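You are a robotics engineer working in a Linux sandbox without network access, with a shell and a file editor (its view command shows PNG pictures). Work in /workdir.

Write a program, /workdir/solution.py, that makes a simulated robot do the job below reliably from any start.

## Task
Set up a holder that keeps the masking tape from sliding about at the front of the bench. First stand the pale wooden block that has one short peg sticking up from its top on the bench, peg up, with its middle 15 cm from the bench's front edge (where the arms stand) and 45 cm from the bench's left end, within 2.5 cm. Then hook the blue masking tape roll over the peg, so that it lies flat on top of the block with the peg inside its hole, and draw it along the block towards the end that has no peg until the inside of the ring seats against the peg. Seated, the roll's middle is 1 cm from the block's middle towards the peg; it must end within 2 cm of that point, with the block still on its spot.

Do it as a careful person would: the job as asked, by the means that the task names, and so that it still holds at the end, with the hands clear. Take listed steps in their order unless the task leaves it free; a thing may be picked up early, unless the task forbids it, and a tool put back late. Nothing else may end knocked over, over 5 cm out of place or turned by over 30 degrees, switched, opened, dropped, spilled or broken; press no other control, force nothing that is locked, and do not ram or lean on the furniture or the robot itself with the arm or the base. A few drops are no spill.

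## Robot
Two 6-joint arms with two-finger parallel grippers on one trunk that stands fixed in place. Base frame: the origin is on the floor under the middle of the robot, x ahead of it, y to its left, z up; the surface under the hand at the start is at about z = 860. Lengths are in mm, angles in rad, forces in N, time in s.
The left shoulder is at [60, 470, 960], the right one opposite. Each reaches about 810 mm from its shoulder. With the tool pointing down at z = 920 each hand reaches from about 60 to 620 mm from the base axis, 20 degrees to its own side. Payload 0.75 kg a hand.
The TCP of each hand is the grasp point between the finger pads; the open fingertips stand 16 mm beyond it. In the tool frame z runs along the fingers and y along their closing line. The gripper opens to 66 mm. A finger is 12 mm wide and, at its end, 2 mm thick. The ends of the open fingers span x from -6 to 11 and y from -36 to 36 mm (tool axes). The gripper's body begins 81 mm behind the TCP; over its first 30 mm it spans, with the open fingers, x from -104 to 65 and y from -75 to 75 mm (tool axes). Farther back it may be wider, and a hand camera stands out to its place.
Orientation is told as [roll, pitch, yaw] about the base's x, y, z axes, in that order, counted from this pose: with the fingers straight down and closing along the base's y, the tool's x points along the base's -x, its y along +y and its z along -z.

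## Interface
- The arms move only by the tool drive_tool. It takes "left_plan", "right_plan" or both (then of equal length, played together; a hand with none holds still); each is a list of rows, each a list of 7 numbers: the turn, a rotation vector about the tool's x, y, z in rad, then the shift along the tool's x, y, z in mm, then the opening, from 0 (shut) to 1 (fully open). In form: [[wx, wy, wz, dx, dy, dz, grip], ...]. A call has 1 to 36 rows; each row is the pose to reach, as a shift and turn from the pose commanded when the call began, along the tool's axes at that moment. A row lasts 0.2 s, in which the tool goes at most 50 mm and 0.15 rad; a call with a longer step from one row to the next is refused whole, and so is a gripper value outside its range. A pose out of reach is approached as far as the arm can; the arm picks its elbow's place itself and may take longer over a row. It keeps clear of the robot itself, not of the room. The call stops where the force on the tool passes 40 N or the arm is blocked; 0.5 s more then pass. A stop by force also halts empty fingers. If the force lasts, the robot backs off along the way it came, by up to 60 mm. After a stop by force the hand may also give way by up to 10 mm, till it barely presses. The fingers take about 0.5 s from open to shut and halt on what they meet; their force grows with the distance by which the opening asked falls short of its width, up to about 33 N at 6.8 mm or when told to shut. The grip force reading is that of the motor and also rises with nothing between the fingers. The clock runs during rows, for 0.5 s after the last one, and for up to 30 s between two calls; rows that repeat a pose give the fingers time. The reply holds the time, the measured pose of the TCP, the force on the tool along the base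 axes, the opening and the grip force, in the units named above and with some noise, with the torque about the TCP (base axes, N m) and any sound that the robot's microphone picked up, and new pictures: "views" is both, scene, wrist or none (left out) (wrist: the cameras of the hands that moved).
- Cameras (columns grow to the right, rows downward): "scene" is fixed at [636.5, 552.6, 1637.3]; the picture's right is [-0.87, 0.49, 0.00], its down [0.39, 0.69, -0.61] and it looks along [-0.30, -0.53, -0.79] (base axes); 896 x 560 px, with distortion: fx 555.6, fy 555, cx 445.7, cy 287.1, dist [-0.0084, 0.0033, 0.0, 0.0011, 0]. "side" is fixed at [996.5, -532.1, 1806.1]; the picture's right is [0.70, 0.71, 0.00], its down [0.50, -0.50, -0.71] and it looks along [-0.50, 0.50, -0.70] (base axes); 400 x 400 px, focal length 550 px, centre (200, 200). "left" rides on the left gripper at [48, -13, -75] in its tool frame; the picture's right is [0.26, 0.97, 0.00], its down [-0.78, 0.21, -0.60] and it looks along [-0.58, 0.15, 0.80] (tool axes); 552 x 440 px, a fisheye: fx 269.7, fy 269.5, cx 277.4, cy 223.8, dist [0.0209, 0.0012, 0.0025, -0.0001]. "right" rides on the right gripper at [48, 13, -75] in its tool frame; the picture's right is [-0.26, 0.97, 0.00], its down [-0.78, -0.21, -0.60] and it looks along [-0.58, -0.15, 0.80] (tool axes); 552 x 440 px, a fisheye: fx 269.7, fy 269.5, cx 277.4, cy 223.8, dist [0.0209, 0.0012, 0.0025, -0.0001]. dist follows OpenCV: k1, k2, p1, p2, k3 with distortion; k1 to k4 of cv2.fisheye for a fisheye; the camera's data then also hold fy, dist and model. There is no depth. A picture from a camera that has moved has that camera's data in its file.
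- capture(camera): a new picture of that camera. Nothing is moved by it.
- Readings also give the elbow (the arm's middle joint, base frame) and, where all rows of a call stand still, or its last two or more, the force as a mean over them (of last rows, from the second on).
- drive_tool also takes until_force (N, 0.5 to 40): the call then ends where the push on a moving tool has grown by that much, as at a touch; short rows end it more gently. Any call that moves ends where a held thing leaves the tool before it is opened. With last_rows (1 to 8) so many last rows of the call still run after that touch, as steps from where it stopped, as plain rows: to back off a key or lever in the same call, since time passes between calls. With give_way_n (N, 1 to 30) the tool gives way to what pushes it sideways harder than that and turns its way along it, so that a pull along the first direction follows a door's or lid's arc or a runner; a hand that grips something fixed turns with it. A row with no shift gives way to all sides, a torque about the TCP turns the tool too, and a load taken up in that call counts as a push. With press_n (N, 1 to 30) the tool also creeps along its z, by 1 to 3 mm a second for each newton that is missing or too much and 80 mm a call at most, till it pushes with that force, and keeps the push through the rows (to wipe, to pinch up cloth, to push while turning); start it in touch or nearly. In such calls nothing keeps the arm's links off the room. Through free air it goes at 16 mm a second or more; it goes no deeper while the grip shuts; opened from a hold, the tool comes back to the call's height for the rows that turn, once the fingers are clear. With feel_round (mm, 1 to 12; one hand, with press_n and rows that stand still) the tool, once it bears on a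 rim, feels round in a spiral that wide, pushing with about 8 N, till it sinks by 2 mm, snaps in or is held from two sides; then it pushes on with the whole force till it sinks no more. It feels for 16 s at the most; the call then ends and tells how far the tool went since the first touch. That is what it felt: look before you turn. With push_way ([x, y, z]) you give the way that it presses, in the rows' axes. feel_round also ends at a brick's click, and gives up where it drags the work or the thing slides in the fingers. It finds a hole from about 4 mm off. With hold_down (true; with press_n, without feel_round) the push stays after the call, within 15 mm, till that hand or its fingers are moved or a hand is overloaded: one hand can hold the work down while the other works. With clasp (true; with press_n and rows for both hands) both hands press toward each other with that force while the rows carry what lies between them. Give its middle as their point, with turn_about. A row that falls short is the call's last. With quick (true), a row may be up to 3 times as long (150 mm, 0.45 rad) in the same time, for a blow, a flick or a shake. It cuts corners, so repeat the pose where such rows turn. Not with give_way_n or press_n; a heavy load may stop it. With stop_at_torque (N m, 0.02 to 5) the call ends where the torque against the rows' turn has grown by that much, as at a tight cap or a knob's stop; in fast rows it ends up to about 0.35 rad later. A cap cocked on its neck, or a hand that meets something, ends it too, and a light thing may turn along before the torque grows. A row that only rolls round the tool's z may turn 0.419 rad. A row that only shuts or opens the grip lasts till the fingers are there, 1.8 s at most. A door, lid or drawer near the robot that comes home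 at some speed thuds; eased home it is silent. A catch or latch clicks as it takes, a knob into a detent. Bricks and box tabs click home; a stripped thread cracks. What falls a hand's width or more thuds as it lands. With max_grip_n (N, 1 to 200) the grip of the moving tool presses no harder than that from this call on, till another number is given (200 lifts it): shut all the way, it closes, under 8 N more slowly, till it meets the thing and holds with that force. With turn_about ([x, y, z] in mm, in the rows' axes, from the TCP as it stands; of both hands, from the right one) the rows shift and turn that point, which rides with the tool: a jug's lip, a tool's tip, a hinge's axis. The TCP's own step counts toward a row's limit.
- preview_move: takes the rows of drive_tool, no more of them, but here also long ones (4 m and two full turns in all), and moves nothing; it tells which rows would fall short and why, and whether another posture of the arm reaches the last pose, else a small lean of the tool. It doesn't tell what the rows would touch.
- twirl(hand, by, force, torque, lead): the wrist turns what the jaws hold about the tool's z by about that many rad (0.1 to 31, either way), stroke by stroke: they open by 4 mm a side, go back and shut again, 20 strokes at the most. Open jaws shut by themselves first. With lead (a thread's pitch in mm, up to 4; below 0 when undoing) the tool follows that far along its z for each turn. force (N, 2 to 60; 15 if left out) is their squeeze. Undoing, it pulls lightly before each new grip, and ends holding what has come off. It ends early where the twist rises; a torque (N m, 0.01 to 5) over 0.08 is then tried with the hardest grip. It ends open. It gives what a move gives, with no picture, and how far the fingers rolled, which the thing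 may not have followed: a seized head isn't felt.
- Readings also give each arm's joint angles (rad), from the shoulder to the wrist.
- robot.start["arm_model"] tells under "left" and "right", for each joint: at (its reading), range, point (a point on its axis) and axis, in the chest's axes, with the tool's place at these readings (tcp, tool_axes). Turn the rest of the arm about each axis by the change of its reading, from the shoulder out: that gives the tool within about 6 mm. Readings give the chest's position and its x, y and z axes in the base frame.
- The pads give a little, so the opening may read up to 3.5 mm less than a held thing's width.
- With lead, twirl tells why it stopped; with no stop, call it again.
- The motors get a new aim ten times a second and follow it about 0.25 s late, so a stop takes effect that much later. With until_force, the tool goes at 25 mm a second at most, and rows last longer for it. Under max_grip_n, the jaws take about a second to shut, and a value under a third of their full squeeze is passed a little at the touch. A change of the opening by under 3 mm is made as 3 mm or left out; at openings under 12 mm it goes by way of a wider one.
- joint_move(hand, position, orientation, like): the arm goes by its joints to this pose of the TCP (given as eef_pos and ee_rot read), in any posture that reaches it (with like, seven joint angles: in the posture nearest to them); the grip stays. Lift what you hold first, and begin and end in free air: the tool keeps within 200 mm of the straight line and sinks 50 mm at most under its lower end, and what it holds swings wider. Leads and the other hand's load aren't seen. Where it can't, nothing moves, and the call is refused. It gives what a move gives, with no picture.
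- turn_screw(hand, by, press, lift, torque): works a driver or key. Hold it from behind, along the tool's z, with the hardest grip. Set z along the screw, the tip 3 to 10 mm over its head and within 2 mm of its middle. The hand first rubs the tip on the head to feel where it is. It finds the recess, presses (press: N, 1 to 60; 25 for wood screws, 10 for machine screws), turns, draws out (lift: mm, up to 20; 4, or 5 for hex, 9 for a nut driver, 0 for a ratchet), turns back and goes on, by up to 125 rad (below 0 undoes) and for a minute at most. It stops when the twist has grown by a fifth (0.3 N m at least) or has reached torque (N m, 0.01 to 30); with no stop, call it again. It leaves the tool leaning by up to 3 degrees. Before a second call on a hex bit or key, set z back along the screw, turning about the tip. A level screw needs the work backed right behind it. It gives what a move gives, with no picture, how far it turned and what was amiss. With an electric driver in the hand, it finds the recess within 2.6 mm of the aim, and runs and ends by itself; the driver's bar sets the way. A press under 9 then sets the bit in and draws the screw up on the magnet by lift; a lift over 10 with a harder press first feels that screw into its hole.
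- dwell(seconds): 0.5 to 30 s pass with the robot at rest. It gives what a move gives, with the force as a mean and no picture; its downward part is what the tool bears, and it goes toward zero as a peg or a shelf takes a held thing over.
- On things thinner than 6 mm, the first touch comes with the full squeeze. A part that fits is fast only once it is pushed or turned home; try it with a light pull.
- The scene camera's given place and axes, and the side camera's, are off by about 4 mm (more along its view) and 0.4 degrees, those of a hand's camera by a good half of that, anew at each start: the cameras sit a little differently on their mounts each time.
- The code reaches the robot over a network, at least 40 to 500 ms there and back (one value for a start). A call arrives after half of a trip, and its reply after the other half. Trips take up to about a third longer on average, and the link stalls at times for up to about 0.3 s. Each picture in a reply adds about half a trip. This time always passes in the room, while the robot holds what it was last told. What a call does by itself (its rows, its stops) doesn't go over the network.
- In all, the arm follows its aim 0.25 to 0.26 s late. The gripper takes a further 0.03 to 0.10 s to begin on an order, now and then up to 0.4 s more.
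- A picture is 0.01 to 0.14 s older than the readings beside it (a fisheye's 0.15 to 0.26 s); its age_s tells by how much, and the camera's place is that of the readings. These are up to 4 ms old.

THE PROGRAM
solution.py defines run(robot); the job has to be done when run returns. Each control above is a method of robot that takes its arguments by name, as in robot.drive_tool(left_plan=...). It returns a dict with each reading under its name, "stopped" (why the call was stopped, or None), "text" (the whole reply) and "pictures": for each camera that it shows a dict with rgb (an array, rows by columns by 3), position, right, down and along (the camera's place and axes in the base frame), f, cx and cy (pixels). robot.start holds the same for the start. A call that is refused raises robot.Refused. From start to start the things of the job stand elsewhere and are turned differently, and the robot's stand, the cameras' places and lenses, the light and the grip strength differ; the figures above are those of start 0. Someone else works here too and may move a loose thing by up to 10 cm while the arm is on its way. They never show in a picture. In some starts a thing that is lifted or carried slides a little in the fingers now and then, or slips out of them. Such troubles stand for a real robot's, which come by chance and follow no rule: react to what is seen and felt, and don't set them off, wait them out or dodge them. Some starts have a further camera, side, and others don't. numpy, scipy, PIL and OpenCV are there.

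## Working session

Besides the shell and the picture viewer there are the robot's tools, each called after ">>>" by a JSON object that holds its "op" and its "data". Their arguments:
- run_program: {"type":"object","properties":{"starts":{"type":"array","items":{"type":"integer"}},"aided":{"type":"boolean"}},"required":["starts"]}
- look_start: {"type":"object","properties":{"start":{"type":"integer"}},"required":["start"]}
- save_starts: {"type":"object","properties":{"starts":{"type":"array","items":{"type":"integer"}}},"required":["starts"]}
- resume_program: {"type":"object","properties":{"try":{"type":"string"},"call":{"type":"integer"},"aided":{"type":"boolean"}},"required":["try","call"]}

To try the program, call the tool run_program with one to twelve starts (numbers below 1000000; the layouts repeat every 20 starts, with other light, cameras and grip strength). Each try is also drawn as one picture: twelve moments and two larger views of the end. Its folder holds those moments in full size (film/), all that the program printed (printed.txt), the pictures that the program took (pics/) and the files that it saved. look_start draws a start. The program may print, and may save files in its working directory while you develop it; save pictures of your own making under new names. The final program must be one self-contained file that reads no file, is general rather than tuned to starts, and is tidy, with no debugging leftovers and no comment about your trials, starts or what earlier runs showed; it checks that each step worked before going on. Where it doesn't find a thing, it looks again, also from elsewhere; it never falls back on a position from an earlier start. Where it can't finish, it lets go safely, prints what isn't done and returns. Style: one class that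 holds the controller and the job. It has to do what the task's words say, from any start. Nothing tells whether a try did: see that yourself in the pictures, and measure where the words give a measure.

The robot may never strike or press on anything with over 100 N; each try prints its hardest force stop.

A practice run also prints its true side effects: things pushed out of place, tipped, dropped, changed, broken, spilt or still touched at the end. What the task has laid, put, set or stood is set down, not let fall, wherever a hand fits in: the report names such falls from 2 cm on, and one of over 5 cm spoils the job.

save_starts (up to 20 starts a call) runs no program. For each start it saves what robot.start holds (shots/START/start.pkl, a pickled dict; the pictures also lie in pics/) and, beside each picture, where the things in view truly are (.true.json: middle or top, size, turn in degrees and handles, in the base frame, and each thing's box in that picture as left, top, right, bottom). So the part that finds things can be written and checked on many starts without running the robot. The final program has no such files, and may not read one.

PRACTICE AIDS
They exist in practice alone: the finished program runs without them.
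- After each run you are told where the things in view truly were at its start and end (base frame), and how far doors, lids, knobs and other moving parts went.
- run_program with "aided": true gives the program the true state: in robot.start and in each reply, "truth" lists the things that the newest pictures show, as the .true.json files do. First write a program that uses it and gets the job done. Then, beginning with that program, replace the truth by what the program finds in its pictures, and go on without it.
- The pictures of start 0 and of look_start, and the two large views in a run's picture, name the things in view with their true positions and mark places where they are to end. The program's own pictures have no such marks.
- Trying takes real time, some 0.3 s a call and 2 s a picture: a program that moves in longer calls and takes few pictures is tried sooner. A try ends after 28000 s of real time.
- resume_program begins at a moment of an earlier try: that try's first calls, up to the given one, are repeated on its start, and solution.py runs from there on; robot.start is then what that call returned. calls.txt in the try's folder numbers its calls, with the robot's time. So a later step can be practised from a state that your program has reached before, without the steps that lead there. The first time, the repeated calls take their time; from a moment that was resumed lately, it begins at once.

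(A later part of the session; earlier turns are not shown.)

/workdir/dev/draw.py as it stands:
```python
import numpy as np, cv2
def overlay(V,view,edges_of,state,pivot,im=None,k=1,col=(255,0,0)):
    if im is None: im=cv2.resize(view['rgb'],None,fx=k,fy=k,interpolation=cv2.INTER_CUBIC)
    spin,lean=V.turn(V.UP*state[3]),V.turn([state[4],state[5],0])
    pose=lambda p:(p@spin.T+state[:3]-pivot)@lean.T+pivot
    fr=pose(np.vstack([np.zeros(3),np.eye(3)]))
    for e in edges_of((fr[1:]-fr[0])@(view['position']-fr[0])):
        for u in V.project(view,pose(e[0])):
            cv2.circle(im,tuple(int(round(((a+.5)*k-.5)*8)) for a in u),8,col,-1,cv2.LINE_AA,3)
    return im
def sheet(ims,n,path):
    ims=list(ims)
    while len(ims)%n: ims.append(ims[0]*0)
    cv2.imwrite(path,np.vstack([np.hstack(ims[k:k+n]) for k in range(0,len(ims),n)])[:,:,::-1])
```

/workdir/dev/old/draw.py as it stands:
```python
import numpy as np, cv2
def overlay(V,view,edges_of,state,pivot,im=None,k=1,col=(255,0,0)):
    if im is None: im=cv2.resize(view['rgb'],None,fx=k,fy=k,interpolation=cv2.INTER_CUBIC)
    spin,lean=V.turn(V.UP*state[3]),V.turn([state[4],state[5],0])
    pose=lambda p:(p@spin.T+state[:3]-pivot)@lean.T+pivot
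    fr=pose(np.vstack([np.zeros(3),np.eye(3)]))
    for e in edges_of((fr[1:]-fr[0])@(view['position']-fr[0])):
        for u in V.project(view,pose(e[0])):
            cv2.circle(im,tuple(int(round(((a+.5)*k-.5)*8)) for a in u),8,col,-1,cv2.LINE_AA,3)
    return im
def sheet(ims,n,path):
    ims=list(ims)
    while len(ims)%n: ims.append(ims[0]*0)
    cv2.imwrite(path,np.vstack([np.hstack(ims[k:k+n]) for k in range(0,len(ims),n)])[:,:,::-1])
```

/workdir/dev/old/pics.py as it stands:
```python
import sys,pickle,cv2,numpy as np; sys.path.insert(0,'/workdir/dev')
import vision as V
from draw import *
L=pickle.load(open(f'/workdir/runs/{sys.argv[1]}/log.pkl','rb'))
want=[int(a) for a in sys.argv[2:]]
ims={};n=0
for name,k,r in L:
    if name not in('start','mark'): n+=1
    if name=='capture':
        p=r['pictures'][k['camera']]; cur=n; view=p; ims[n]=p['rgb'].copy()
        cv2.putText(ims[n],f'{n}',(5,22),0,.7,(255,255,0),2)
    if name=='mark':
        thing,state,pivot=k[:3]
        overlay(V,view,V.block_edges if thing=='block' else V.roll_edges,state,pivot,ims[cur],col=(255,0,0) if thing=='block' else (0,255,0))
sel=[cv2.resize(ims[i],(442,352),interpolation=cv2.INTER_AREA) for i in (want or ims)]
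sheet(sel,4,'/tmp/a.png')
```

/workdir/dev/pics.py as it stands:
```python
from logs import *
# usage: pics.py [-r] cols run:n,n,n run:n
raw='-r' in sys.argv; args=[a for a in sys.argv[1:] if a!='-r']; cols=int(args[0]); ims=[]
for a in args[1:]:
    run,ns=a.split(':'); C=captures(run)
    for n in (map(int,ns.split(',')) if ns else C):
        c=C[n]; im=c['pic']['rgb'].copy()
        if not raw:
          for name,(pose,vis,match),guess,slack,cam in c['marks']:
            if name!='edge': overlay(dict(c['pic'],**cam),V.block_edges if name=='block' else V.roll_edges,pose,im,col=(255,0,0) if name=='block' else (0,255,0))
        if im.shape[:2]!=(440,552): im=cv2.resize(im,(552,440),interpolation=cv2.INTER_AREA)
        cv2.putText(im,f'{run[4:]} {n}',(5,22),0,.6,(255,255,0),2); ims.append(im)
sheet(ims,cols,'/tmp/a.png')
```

```bash
cd /workdir/runs; sed -n 60,100p 008_start39/printed.txt | cut -c1-150; cd ../dev; python3 pics.py 4 008_start39:34,61,65,69,80,13 008_start5:85,120,154 008_start25:73,109,144; grep -B3 -A3 "> set_down" ../runs/008_start25/printed.txt | cut -c1-120
```

```text
  # 69 right rail [421, -2, 893] y-90.0 t4 tape [479, 165, 872] y5.0 t0
      block vis 0.78 match 0.52 [414.7  -3.8 883.2] [-87.4  -2.3  11.7]
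      block vis 0.77 match 0.48 [415.8  -6.  892.9] [-89.6  -1.3   2.9]
> set_down #69 right [419.44  -1.61 863.53  -1.55   0.     0.  ]
< set_down #78 None tcp [420.5  -0.4 911.4] gap 49.5
  # 80 right rail [421, -2, 880] y-90.0 t0 tape [479, 165, 872] y5.0 t0
      block vis 0.79 match 0.80 [419.9  -0.7 864.4] [-88.9  -0.5   1.3]
      block vis 0.78 match 0.42 [417.9  -4.4 875.1] [-88.3   3.7   2.1]
  # 81 SHORT w 1 (row 1: the arm can't take that pose from this posture; short by 0.0 mm and 0.087 rad)
  # 87 scene rail [421, -2, 880] y-90.0 t0 tape [479, 165, 872] y5.0 t0
      roll vis 1.00 match 1.00 [476.4 165.7 854.9] [0.  0.4 0.4]
  # 88 scene rail [421, -2, 880] y-90.0 t0 tape [479, 165, 872] y5.0 t0
      block vis 1.00 match 0.95 [422.2  -4.  860. ] [-90.3   0.    0. ]
> hook_roll #88 right [479.54 163.43 860.     0.     0.     0.  ]
> take #88 left roll [479.54 163.43 860.    -2.62   0.     0.  ] 0.0 0.35
  # 91 left rail [421, -2, 880] y-90.0 t0 tape [479, 165, 872] y5.0 t0
      roll vis 0.73 match 1.00 [472.6 156.2 860.8] [-150.1   -3.8    2.3]
  # 95 left rail [421, -2, 880] y-90.0 t0 tape [479, 165, 872] y5.0 t0
      roll vis 0.78 match 1.00 [478.8 163.5 860.4] [-150.1   -0.8    0. ]
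  # 103 left rail [421, -2, 880] y-90.0 t0 tape [484, 164, 873] y11.0 t0
      roll vis 0.49 match 1.00 [484.7 164.5 860.3] [-150.3    0.4    0. ]
< take #103 [-0.66  1.13 -0.13 -0.    0.    0.  ] tcp [455.7 205.7 881.6] gap 15.3
> carry #103 left [340.9  -94.24 942.87  -3.5    0.     0.  ]
  # 107 left rail [421, -2, 880] y-90.0 t0 tape [486, 165, 956] y12.0 t1
      roll vis 0.55 match 1.00 [485.9 164.4 944.1] [-150.2    0.2   -0.6]
  # 111 left rail [421, -2, 880] y-90.0 t0 tape [344, -94, 943] y-36.0 t5
      roll vis 0.46 match 1.00 [342.4 -96.5 934. ] [159.2   0.2  -3.2]
      block vis 0.96 match 1.00 [416.7  -0.5 864.7] [-89.2   1.7   0.4]
> carry #111 left [417.13 -30.45 947.74  -3.48   0.     0.  ]
  # 114 left rail [421, -2, 880] y-90.0 t0 tape [344, -94, 954] y-36.0 t5
      roll vis 0.46 match 1.00 [342.4 -96.  944.9] [159.2   0.3  -3.1]
  # 118 left rail [421, -2, 880] y-90.0 t0 tape [418, -28, 955] y-35.0 t1
      roll vis 0.50 match 1.00 [417.2 -30.5 947.7] [160.5  -0.5   0. ]
> set_down #118 left [417.13 -30.45 904.74  -3.48   0.     0.  ]
< set_down #131 None tcp [429.5  16.3 936.3] gap 15.1
  # 133 left rail [422, -2, 880] y-90.0 t0 tape [418, -29, 913] y-35.0 t0
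      roll vis 0.48 match 1.00 [417.3 -32.2 904.6] [160.3   0.9   1.1]
  # 139 scene rail [422, -2, 880] y-90.0 t0 tape [418, -29, 912] y-36.0 t0
      roll vis 1.00 match 1.00 [414.4 -30.  894.8] [-0.  0.  1.]
> seat_roll #139 right [418.21 -31.24 900.    -0.     0.     0.  ]
> see_holder #139 left [422.23  -3.95 860.    -1.58   0.     0.  ] [418.21 -31.24 900.    -3.15   0.     0.  ] 0.35
  # 33 right rail [468, 1, 917] y-91.0 t2 tape [403, 226, 872] y-117.0 t0
      block vis 0.73 match 0.31 [450.8  -1.2 903.5] [-115.1   -0.1    1.7]
      block vis 0.80 match 0.82 [471.   -3.7 904.3] [-96.   -0.2  -0.3]
> set_down #33 right [470.64  -4.63 869.34  -1.67   0.     0.  ]
< set_down #42 None tcp [474.   -2.1 897.6] gap 49.4
  # 44 right rail [468, 0, 880] y-91.0 t1 tape [403, 226, 872] y-117.0 t0
      block vis 0.76 match 0.16 [454.2 -16.3 869.1] [-114.    -0.6    0.1]
--
      roll vis 0.46 match 0.98 [384.9 -96.1 939.1] [158.5  -0.   -0.2]
  # 82 left rail [468, 0, 880] y-91.0 t0 tape [469, -29, 957] y-165.0 t1
      roll vis 0.48 match 0.98 [464.8 -34.1 943.7] [157.4   0.2  -0.1]
> set_down #82 left [464.5  -34.62 901.06  -3.53   0.     0.  ]
< set_down #98 None tcp [479.2   7.8 922.4] gap 17.4
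  # 100 left rail [468, 0, 880] y-91.0 t0 tape [469, -31, 914] y-164.0 t2
      roll vis 0.48 match 0.98 [465.1 -36.3 900.6] [157.4  -0.7  -0.4]Traceback (most recent call last):
  File "/workdir/dev/pics.py", line 7, in <module>
    c=C[n]; im=c['pic']['rgb'].copy()
      ~^^^
KeyError: 73
```

View /tmp/a.png

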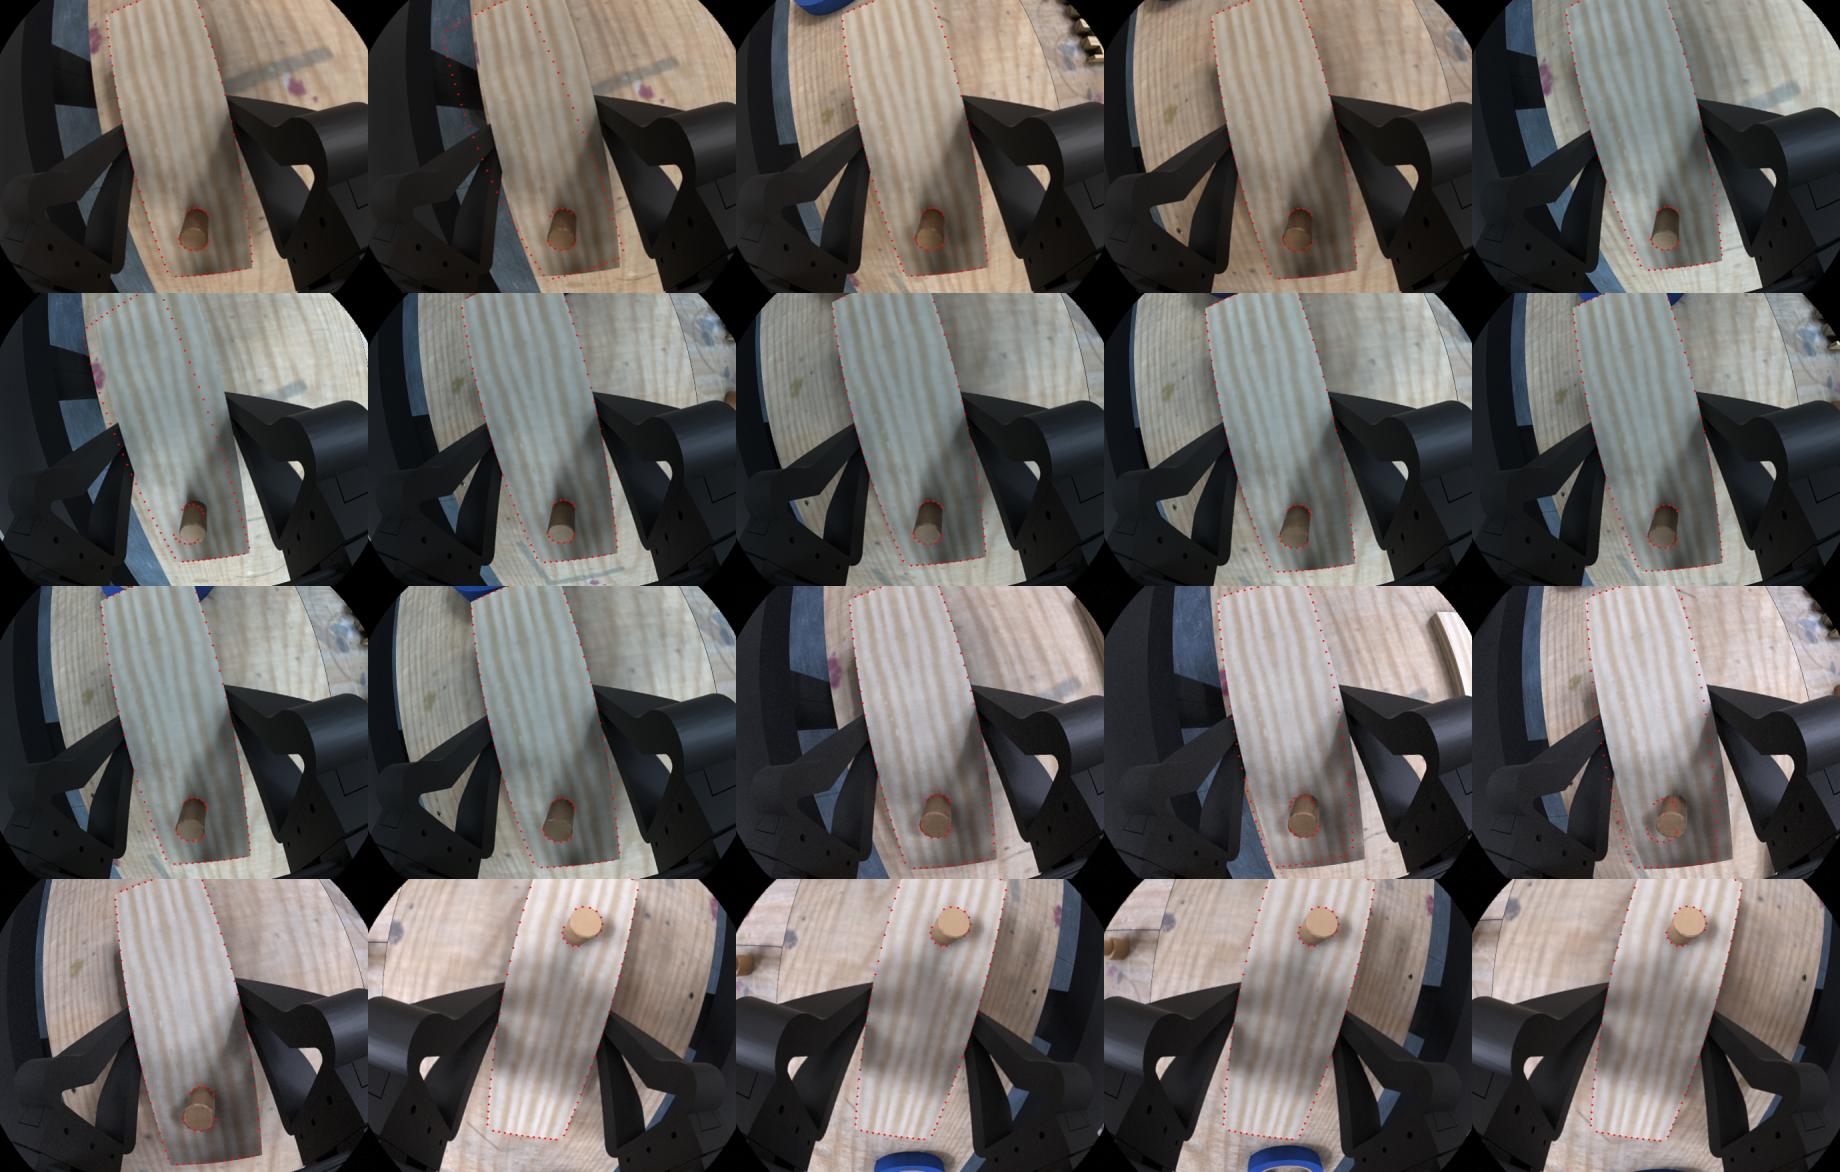

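```bash
cd /workdir; ls; ls dev; wc -l dev/*.py; cat dev/vision.py
```

```text
dev
pics
runs
shots
solution.py
start0
calls.py
common.py
draw.py
goals.py
job.py
lag.py
logs.py
old
pics.py
shim.py
t1.py
t10.py
t2.py
t3.py
t4.py
t5.py
t6.py
t7.py
t8.py
t9.py
vision.py
   14 dev/calls.py
   28 dev/common.py
   14 dev/draw.py
    8 dev/goals.py
  440 dev/job.py
   34 dev/lag.py
   35 dev/logs.py
   13 dev/pics.py
   47 dev/shim.py
   15 dev/t1.py
   14 dev/t10.py
   24 dev/t2.py
   21 dev/t3.py
   16 dev/t4.py
   25 dev/t5.py
   14 dev/t6.py
   31 dev/t7.py
   12 dev/t8.py
   27 dev/t9.py
  428 dev/vision.py
 1260 total
"""Stands the pegged block on its spot and seats the masking tape roll against the peg.

Lengths are in mm and angles in rad. The pose of a thing is the array
[x, y, z, yaw, lean about x, lean about y] of the middle of its underside; a block's yaw points
from its middle to its peg.
"""
import cv2
import numpy as np
from scipy.spatial.transform import Rotation

# The things and the job.
BENCH_Z = 860.0
BLOCK_LENGTH, BLOCK_WIDTH, BLOCK_HEIGHT = 160.0, 50.0, 40.0
PEG_OFFSET, PEG_RADIUS, PEG_HEIGHT = 40.0, 6.0, 18.0
ROLL_RADIUS, CORE_RADIUS, HOLE_RADIUS, ROLL_HEIGHT = 56.0, 41.0, 38.0, 25.0
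SEAT = PEG_OFFSET + PEG_RADIUS - HOLE_RADIUS
FROM_FRONT, FROM_LEFT = 150.0, 450.0

# The robot.
UP = np.array([0.0, 0.0, 1.0])
FINGERS_DOWN = np.diag([-1.0, 1.0, -1.0])
FULL_GAP = 66.0
SIDES = {"left": 1.0, "right": -1.0}
PARK_YAW = 0.8
TILTS = np.radians([15, 20, 25, 30, 35])

# How the things are handled: the block by its middle, the roll by its wall.
GRIP_POINTS = {"block": [0.0, 0.0, 30.0], "roll": [0.0, -(ROLL_RADIUS + HOLE_RADIUS) / 2, 23.0]}
WIDTHS = {"block": BLOCK_WIDTH, "roll": ROLL_RADIUS - HOLE_RADIUS}
OPENINGS = {"block": FULL_GAP, "roll": 46.0}
HIGH_HOVER, LOW_HOVER = 95.0, 58.0
CARRY_HEIGHT, OVER_PEG = 35.0, PEG_HEIGHT + 25.0

# How far a fit may stray from its guess in height and in lean, and how far off a good guess is.
LEVEL, NEARLY_LEVEL, TILTED, ANYHOW = (0.01, 1e-4), (12.0, 0.07), (15.0, 0.25), (200.0, 0.25)
NEARBY = 25.0


# Geometry

def turn(rotvec):
    return Rotation.from_rotvec(rotvec).as_matrix()


def heading(yaw):
    return np.array([np.cos(yaw), np.sin(yaw), 0.0])


def wrap(angle):
    return (angle + np.pi) % (2 * np.pi) - np.pi


def flat(vector):
    return float(np.hypot(vector[0], vector[1]))


def level_pose(foot, yaw=0.0):
    return np.array([*foot[:3], yaw, 0.0, 0.0])


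def lean_of(pose):
    return turn([pose[4], pose[5], 0.0])


def axes_of(pose):
    return lean_of(pose) @ turn(UP * pose[3])


def pose_from(foot, axes):
    lean = np.cross(UP, axes[:, 2])
    lean /= np.sinc(np.arctan2(np.linalg.norm(lean), axes[2, 2]) / np.pi)
    ahead = turn(-lean) @ axes[:, 0]
    return np.array([*foot, np.arctan2(ahead[1], ahead[0]), lean[0], lean[1]])


def outward(pose, points):
    """Points given in a thing's own frame, in the base frame."""
    return pose[:3] + np.asarray(points) @ axes_of(pose).T


def inward(pose, points):
    """Points given in the base frame, in a thing's own frame."""
    return (points - pose[:3]) @ axes_of(pose)


def tool_axes(yaw, tilt=0.0):
    """Fingers down, tipped by tilt towards the side that the hand's camera sits on."""
    return turn(UP * yaw) @ turn([0.0, tilt, 0.0]) @ FINGERS_DOWN


def clearance(block, point, half_length=BLOCK_LENGTH / 2, half_width=BLOCK_WIDTH / 2):
    """Level distance of a point from a rectangle about the block's middle."""
    return flat(np.maximum(np.abs(inward(block, point[:3])[:2]) - [half_length, half_width], 0))


def room_to_handle(block, roll):
    """The gap that the roll leaves to the block and to open fingers astride it."""
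    return min(clearance(block, roll), clearance(block, roll, 20, FULL_GAP / 2 + 10)) - ROLL_RADIUS


def lies_flat(pose):
    return flat(pose[4:]) < 0.15


def on_bench(pose):
    return lies_flat(pose) and pose[2] < BENCH_Z + BLOCK_HEIGHT / 2


def raised(pose, height):
    return pose + [0, 0, height, 0, 0, 0]


def on_block(block, along, across=0.0, swing=0.0):
    """A roll's pose at the block's top; its grip point is swing off the end that has no peg."""
    return level_pose(outward(block, [along, across, BLOCK_HEIGHT]), block[3] - np.pi / 2 + swing)


def landing(block):
    """Where the roll is laid down, with room all round the peg."""
    return on_block(block, PEG_OFFSET - 10, 0.0, -0.35)


def lookout(block):
    """Where the roll is held so that the hand's camera sees the whole block beside it."""
    return raised(on_block(block, PEG_OFFSET + 52, -80.0, -0.35), OVER_PEG)


def grip_pose(thing, pose, twist, tilt):
    return outward(pose, GRIP_POINTS[thing]), axes_of(pose) @ tool_axes(twist, tilt)


def play_at_peg(block, roll):
    """The gap between the peg and the inside of the ring."""
    return HOLE_RADIUS - PEG_RADIUS - flat(inward(block, roll[:3]) - [PEG_OFFSET, 0, 0])


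def way_to_seat(block, roll):
    """How far the roll has yet to go towards the end that has no peg."""
    return inward(block, roll[:3])[0] - SEAT


# Pictures

def project(view, points):
    """Pixel positions of base-frame points; those behind the lens land outside the picture."""
    axes = np.array([view["right"], view["down"], view["along"]])
    x, y, z = np.moveaxis((points - view["position"]) @ axes.T, -1, 0)
    k = view.get("dist")
    if view.get("model") == "fisheye":
        side = np.hypot(x, y) + 1e-9
        angle = np.arctan2(side, z)
        bent = angle * np.polyval([k[3], k[2], k[1], k[0], 1.0], angle ** 2)
        x, y = x * bent / side, y * bent / side
    else:
        depth = np.maximum(z, 1e-3)
        x, y = np.clip(x / depth, -2, 2), np.clip(y / depth, -2, 2)
        if k is not None:
            r2 = x * x + y * y
            gain = np.polyval([k[4], k[1], k[0], 1.0], r2)
            x, y = (x * gain + 2 * k[2] * x * y + k[3] * (r2 + 2 * x * x),
                    y * gain + 2 * k[3] * x * y + k[2] * (r2 + 2 * y * y))
    return np.stack([view["f"] * x + view["cx"], view.get("fy", view["f"]) * y + view["cy"]], -1)


def sample(image, pixels):
    pixels = pixels.astype(np.float32)
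    return cv2.remap(image, pixels[..., 0], pixels[..., 1], cv2.INTER_LINEAR)


def level_grid(centre, half, step):
    """Points of a level square about centre; rows run along x, columns along y."""
    span = np.arange(-round(half / step), round(half / step) + 1) * step
    x, y = np.meshgrid(span, span, indexing="ij")
    return centre + np.stack([x, y, np.zeros_like(x)], -1)


def turned_view(view, pivot, rotation):
    """The view with its camera turned about pivot."""
    return dict(view, position=pivot + rotation @ (view["position"] - pivot),
                **{axis: rotation @ view[axis] for axis in ("right", "down", "along")})


def study(picture):
    """The picture with colour maps added, all relative to the bench's own colour."""
    rgb = cv2.GaussianBlur(picture["rgb"].astype(np.float32), (0, 0), 0.7) + 4
    spots = sample(rgb, project(picture, level_grid(np.array([500.0, 0.0, BENCH_Z]), 400, 8)))
    spots = spots.reshape(-1, 3)
    spots = spots[spots[:, 0] > 0] if (spots[:, 0] > 0).sum() > 50 else rgb.reshape(-1, 3)
    bright = spots[spots[:, 0] >= 0.7 * np.percentile(spots[:, 0], 90)]
    rgb /= np.median(bright, axis=0)
    red, green, blue = np.moveaxis(rgb, -1, 0)
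    dark = rgb.max(-1) < 0.33
    warmth = np.clip(np.log(red / blue), -0.15, 0.6) * ~dark
    # This mix of the colours hides the grain and tells the block's wood from the bench's.
    pinkness = np.clip(np.log(red / green) - 0.6 * np.log(green / blue), -0.04, 0.04) * ~dark
    return dict(picture, dark=dark, clear=np.ones_like(red), orange=warmth, blue=blue - red,
                pale=green + 0.8 * np.minimum(warmth, 0.15) - 6.0 * pinkness, hue=-8.0 * pinkness,
                tape=np.clip((np.log(blue / green) - 0.28) / 0.12, 0, 1) * ~dark,
                wood=np.clip(red - 1.5 * np.maximum(blue - red, 0), 0, 1.1))


def cover(view, hulls, margin):
    """Mask of the picture that the convex hulls of these point sets cover, grown by margin."""
    mask = np.zeros(view["dark"].shape, np.uint8)
    for points in hulls:
        cv2.fillConvexPoly(mask, cv2.convexHull(project(view, points).round().astype(np.int32)), 1)
    return cv2.dilate(mask, np.ones((2 * margin + 1,) * 2, np.uint8)) > 0


def without_roll(view, roll):
    """The view with whatever lies behind the roll's wall marked as hidden."""
    circle = np.array([heading(angle) for angle in np.linspace(0, 2 * np.pi, 48)])
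    outer, inner = ([outward(roll, radius * circle + UP * height) for height in (0, ROLL_HEIGHT)]
                    for radius in (ROLL_RADIUS + 1, HOLE_RADIUS - 1))
    hole = cover(view, inner[:1], 0) & cover(view, inner[1:], 0)
    return dict(view, clear=view["clear"] * (hole | ~cover(view, [np.vstack(outer)], 1)))


def without_fingers(view, tcp, axes, gap):
    """A hand's view with its own fingers and the dark corners of the lens marked as hidden."""
    fingers = []
    for side in (-1, 1):
        tip = np.array([[x, side * (gap / 2 + y), 16] for x in (-6, 11) for y in (0, 3)])
        root = np.array([[x, side * (gap / 2 + y), -75] for x in (-30, 25) for y in (-5, 45)])
        fingers.append(tcp + np.linspace(tip, root, 8).reshape(-1, 3) @ axes.T)
    rows, columns = np.indices(view["dark"].shape)
    corners = np.hypot(columns - view["cx"], rows - view["cy"]) > 1.08 * view["f"]
    hidden = cover(view, fingers, 14) & (view["dark"] | (view["wood"] < 0.33) & (view["blue"] < 0.2))
    return dict(view, clear=1 - cv2.dilate(np.float32(hidden | corners), np.ones((5, 5), np.uint8)))


def disc(outer, inner, step):
    radius = np.linalg.norm(level_grid(np.zeros(3), outer, step), axis=-1)
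    kernel = ((radius <= outer) & (radius >= inner)).astype(np.float32)
    return kernel / kernel.sum()


def search_block(view, guess, radius):
    """The likeliest (foot, yaw) for a pale top with an orange peg, moved or swung up to radius."""
    step = 2.5
    grid = level_grid(guess[:3] + UP * BLOCK_HEIGHT, radius + 100, step)
    pixels, peg_pixels = project(view, grid), project(view, grid + UP * PEG_HEIGHT / 2)
    clear = sample(view["clear"], pixels)
    orange = sample(view["orange"] * view["clear"], peg_pixels)
    peg = (cv2.filter2D(orange, -1, disc(5, 0, step))
           - 2 * np.maximum(cv2.filter2D(orange, -1, disc(22, 13, step)) - 0.02, 0))
    peg = cv2.dilate(np.clip(peg / 0.25, 0, 1), np.ones((3, 3), np.uint8))
    layers = np.dstack([sample(view["pale"], pixels) * clear, clear, peg]).astype(np.float32)
    size = len(grid)
    middle = (size - 1) / 2
    too_far = np.hypot(*(np.indices((size, size)) - middle)) * step > radius

    def shifted(image, along, across):
        return np.roll(image, (-round(along / step), -round(across / step)), (0, 1))

    def contrast(turned, window, offset):
        """How much paler the strip on the near side of each point is than that on its far side."""
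        strip = cv2.blur(turned[..., :2], window)
        mean = strip[..., 0] / (strip[..., 1] + 1e-3)
        before, after = -np.array(offset), np.array(offset)
        seen = np.minimum(shifted(strip[..., 1], *before), shifted(strip[..., 1], *after))
        return np.clip((shifted(mean, *before) - shifted(mean, *after)) / 0.15, -1, 1) * seen

    best = (-np.inf, None, None)
    swing = min(radius / (BLOCK_LENGTH / 2), np.pi)
    for yaw in guess[3] + np.arange(-swing, swing, 0.05):
        warp = cv2.getRotationMatrix2D((middle, middle), -np.degrees(yaw), 1.0)
        turned = cv2.warpAffine(layers, warp, (size, size))
        sides, ends = contrast(turned, (3, 19), (0, 5)), contrast(turned, (17, 5), (7.5, 0))
        score = 5 * shifted(turned[..., 2], PEG_OFFSET, 0)
        for sign in (-1, 1):
            score += sign * sum(shifted(sides, along, sign * BLOCK_WIDTH / 2) for along in (-50, 0, 50))
            score += sign * 1.5 * shifted(ends, sign * BLOCK_LENGTH / 2, 0)
        score[too_far] = -np.inf
        row, column = np.unravel_index(np.argmax(score), score.shape)
        if score[row, column] > best[0]:
            offset = turn(UP * yaw) @ [(row - middle) * step, (column - middle) * step, 0]
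            best = (score[row, column], guess[:3] + offset, yaw)
    return best[1:]


def search_roll(view, guess, radius):
    """The likeliest (foot, yaw) within radius of the guess for a blue ring that lies level."""
    step = 2.0
    grid = level_grid(guess[:3] + UP * ROLL_HEIGHT, radius + 80, step)
    tape = sample(view["tape"] * view["clear"], project(view, grid))
    score = (cv2.filter2D(tape, -1, disc(ROLL_RADIUS, CORE_RADIUS, step))
             - cv2.filter2D(tape, -1, disc(CORE_RADIUS - 3, 0, step)))
    score[np.linalg.norm((grid - guess[:3])[..., :2], axis=-1) > radius] = -1
    return grid[np.unravel_index(np.argmax(score), score.shape)] - UP * ROLL_HEIGHT, guess[3]


def straight_edge(start, end, normal, colours, count):
    """Edge samples: (points, tangents, normals, colour maps of which one falls along the normals)."""
    points = np.linspace(start, end, count)
    along = (points[-1] - points[0]) / np.linalg.norm(points[-1] - points[0])
    return points, np.tile(along, (count, 1)), np.tile(normal, (count, 1)), colours


def round_edge(foot, radius, height, eye, colours, count, sign=1):
    """The silhouette of an upright cylinder as seen from eye; sign -1 for a hole's rim."""
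    normals = np.array([heading(angle) for angle in np.arange(count) * 2 * np.pi / count])
    facing = normals @ (eye - foot) > radius
    points = foot + radius * normals + np.outer(~facing, UP) * height
    return points, np.cross(UP, normals), sign * normals, colours


def block_edges(eye):
    a, b, h = BLOCK_LENGTH / 2, BLOCK_WIDTH / 2, BLOCK_HEIGHT
    edges = [round_edge(np.array([PEG_OFFSET, 0, h]), PEG_RADIUS, PEG_HEIGHT, eye, ["orange"], 14)]
    wood = ["pale", "hue"]  # the hue still shows an edge that lies in the hand's shadow
    for s in (-1, 1):
        edges.append(straight_edge([5 - a, s * b, h], [a - 5, s * b, h], [0, s, 0], wood, 26))
        edges.append(straight_edge([s * a, 4 - b, h], [s * a, b - 4, h], [s, 0, 0], wood, 12))
    return edges


def roll_edges(eye):
    return [round_edge(np.zeros(3), ROLL_RADIUS, ROLL_HEIGHT, eye, ["blue"], 72),
            round_edge(UP * ROLL_HEIGHT, CORE_RADIUS, 0, eye, ["blue"], 60, -1)]


def trace_edges(view, edges, pose, reach):
    """For each edge sample: where the picture shows it, its normal there, its strength, in view?"""
    found, normals, strengths, visible = [], [], [], []
    for points, along, across, colours in edges:
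        at = project(view, outward(pose, points))
        tangent = project(view, outward(pose, points + along)) - at
        scale = np.linalg.norm(tangent, axis=1, keepdims=True) + 1e-6
        tangent /= scale
        normal = tangent[:, ::-1] * [1, -1]
        beyond = project(view, outward(pose, points + across)) - at
        normal *= np.sign(np.sum(normal * beyond, 1))[:, None]
        span = np.clip(reach * scale, 2.0, 30.0)
        blur = np.clip(span / 4, 0.9, 4.0)
        offsets = np.linspace(-1, 1, 41) * span
        slope, seen = 0.0, 1.0
        for slide in (-2, -1, 0, 1, 2):
            for gap in (-1.5, -0.6, 0.6, 1.5):
                pixels = ((at + tangent * slide * np.maximum(0.6 * scale, 1))[:, None]
                          + normal[:, None] * (offsets + gap * blur)[..., None])
                slope = slope - np.sign(gap) / 10 * np.array([sample(view[c], pixels) for c in colours])
                seen = np.minimum(seen, sample(view["clear"], pixels))
        slope = np.minimum(slope.max(0), 1.0) * (seen > 0.5)
        peak = np.argmax(slope * (1 - 0.3 * np.linspace(-1, 1, 41) ** 2), axis=1)
        rows = np.arange(len(at))
        near_peak = np.abs(offsets - offsets[rows, peak][:, None]) <= blur
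        mass = (np.maximum(slope - 0.7 * slope[rows, peak][:, None], 0) + 1e-9) * near_peak
        found.append(at + normal * (np.sum(mass * offsets, 1) / mass.sum(1))[:, None])
        normals.append(normal)
        visible.append(seen[:, 20] > 0.5)
        strengths.append(np.clip(slope[rows, peak] / 0.1, 0, 1) * visible[-1])
    return [np.concatenate(part) for part in (found, normals, strengths, visible)]


def fit_shape(view, edges_of, guess, slack, reaches):
    """Fit a shape's pose to the picture; slack says how far each number may stray from the guess.

    Also returns the share of the outline that is in view, and the share of that which matches.
    """
    pose, prior = guess.copy(), 1 / np.square(slack)
    nudges = np.diag([0.05, 0.05, 0.05, 5e-4, 5e-4, 5e-4])
    for reach in reaches:
        edges = edges_of(inward(pose, view["position"]))
        points = np.vstack([edge[0] for edge in edges])
        found, normals, strengths, visible = trace_edges(view, edges, pose, reach)

        def misses(trial):
            return np.sum((project(view, outward(trial, points)) - found) * normals, 1)

        for softness in reach * np.array([1, 0.6, 0.4, 0.4]):
            miss = misses(pose)
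            slopes = np.stack([(misses(pose + n) - miss) / n.sum() for n in nudges], 1)
            trust = strengths / (1 + (miss / softness) ** 2) / (2 * softness) ** 2
            pose = pose - np.linalg.solve(slopes.T @ (slopes * trust[:, None]) + np.diag(prior),
                                          slopes.T @ (trust * miss) + prior * (pose - guess))
    matched = strengths * (np.abs(misses(pose)) < 1.3)
    return pose, visible.mean(), matched.sum() / max(visible.sum(), 1)


def find(view, thing, guess, radius, freedom, least_match=0.7):
    """The pose of the block or the roll within radius of the guess, or None if it isn't seen."""
    search, edges_of = (search_block, block_edges) if thing == "block" else (search_roll, roll_edges)
    foot, yaw = search(turned_view(view, guess[:3], lean_of(guess).T), guess, radius)
    start = np.array([*(guess[:3] + lean_of(guess) @ (foot - guess[:3])), yaw, *guess[4:]])
    slack = [25, 25, freedom[0], 0.2, freedom[1], freedom[1]]
    narrow, wide = (4, 3, 2, 2), (9, 6, 4, 2.5, 2)
    fits = [fit_shape(view, edges_of, start, slack, narrow if freedom is LEVEL else wide)]
    if radius <= NEARBY and fits[0][2] < 0.9:
        fits.append(fit_shape(view, edges_of, guess, slack, narrow))
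    pose, visible, matched = max(fits, key=lambda fit: fit[2])
    return pose if visible > 0.2 and matched > least_match else None


def find_bench_edge(view, middle, half_length, depth, facing, leeway):
    """A level pose on the edge within depth of middle that faces about this way, or None."""
    step = 2.0
    along, across = np.meshgrid(np.arange(-half_length, half_length, step),
                                np.arange(-depth, depth, step), indexing="ij")
    best = (0.0, [], None)
    for yaw in facing + np.arange(-leeway, leeway + 0.001, 0.01):
        grid = outward(level_pose([*middle, BENCH_Z], yaw), np.stack([across, along, 0 * along], -1))
        pixels = project(view, grid)
        seen = cv2.erode(sample(view["clear"], pixels), np.ones((1, 11), np.uint8)) > 0.9
        wood = cv2.blur(sample(view["wood"], pixels), (3, 1))
        inside, outside = np.roll(wood, 2, 1), np.roll(wood, -2, 1)
        votes = np.clip((inside - outside) / (inside + 0.3), 0, 0.6) * (inside > 0.4) * seen
        votes[:, :6] = votes[:, -6:] = 0
        score = votes.sum(0) / (seen.sum(0) + 10)
        column = np.argmax(score)
        if score[column] > best[0]:
            best = (score[column], grid[votes[:, column] > 0.25, column], yaw)
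    score, points, yaw = best
    if score < 0.3 or len(points) * step < 50:
        return None
    guess = level_pose(points.mean(0), yaw)
    edge = (inward(guess, points), *np.tile([[[0, 1, 0]], [[1, 0, 0]]], (len(points), 1)), ["wood"])
    slack = [10, 10, LEVEL[0], leeway / 5 + LEVEL[1], LEVEL[1], LEVEL[1]]
    return fit_shape(view, lambda eye: [edge], guess, slack, (4, 3, 2))[0]


def aligned_on_roll(view, roll, freedom):
    """The view, shifted and turned so that it shows the roll at this pose; None without the roll."""
    seen = find(view, "roll", roll, 120, freedom)
    if seen is None:
        return None
    view = turned_view(view, seen[:3], lean_of(roll) @ lean_of(seen).T)
    return dict(view, position=view["position"] + roll[:3] - seen[:3])
```

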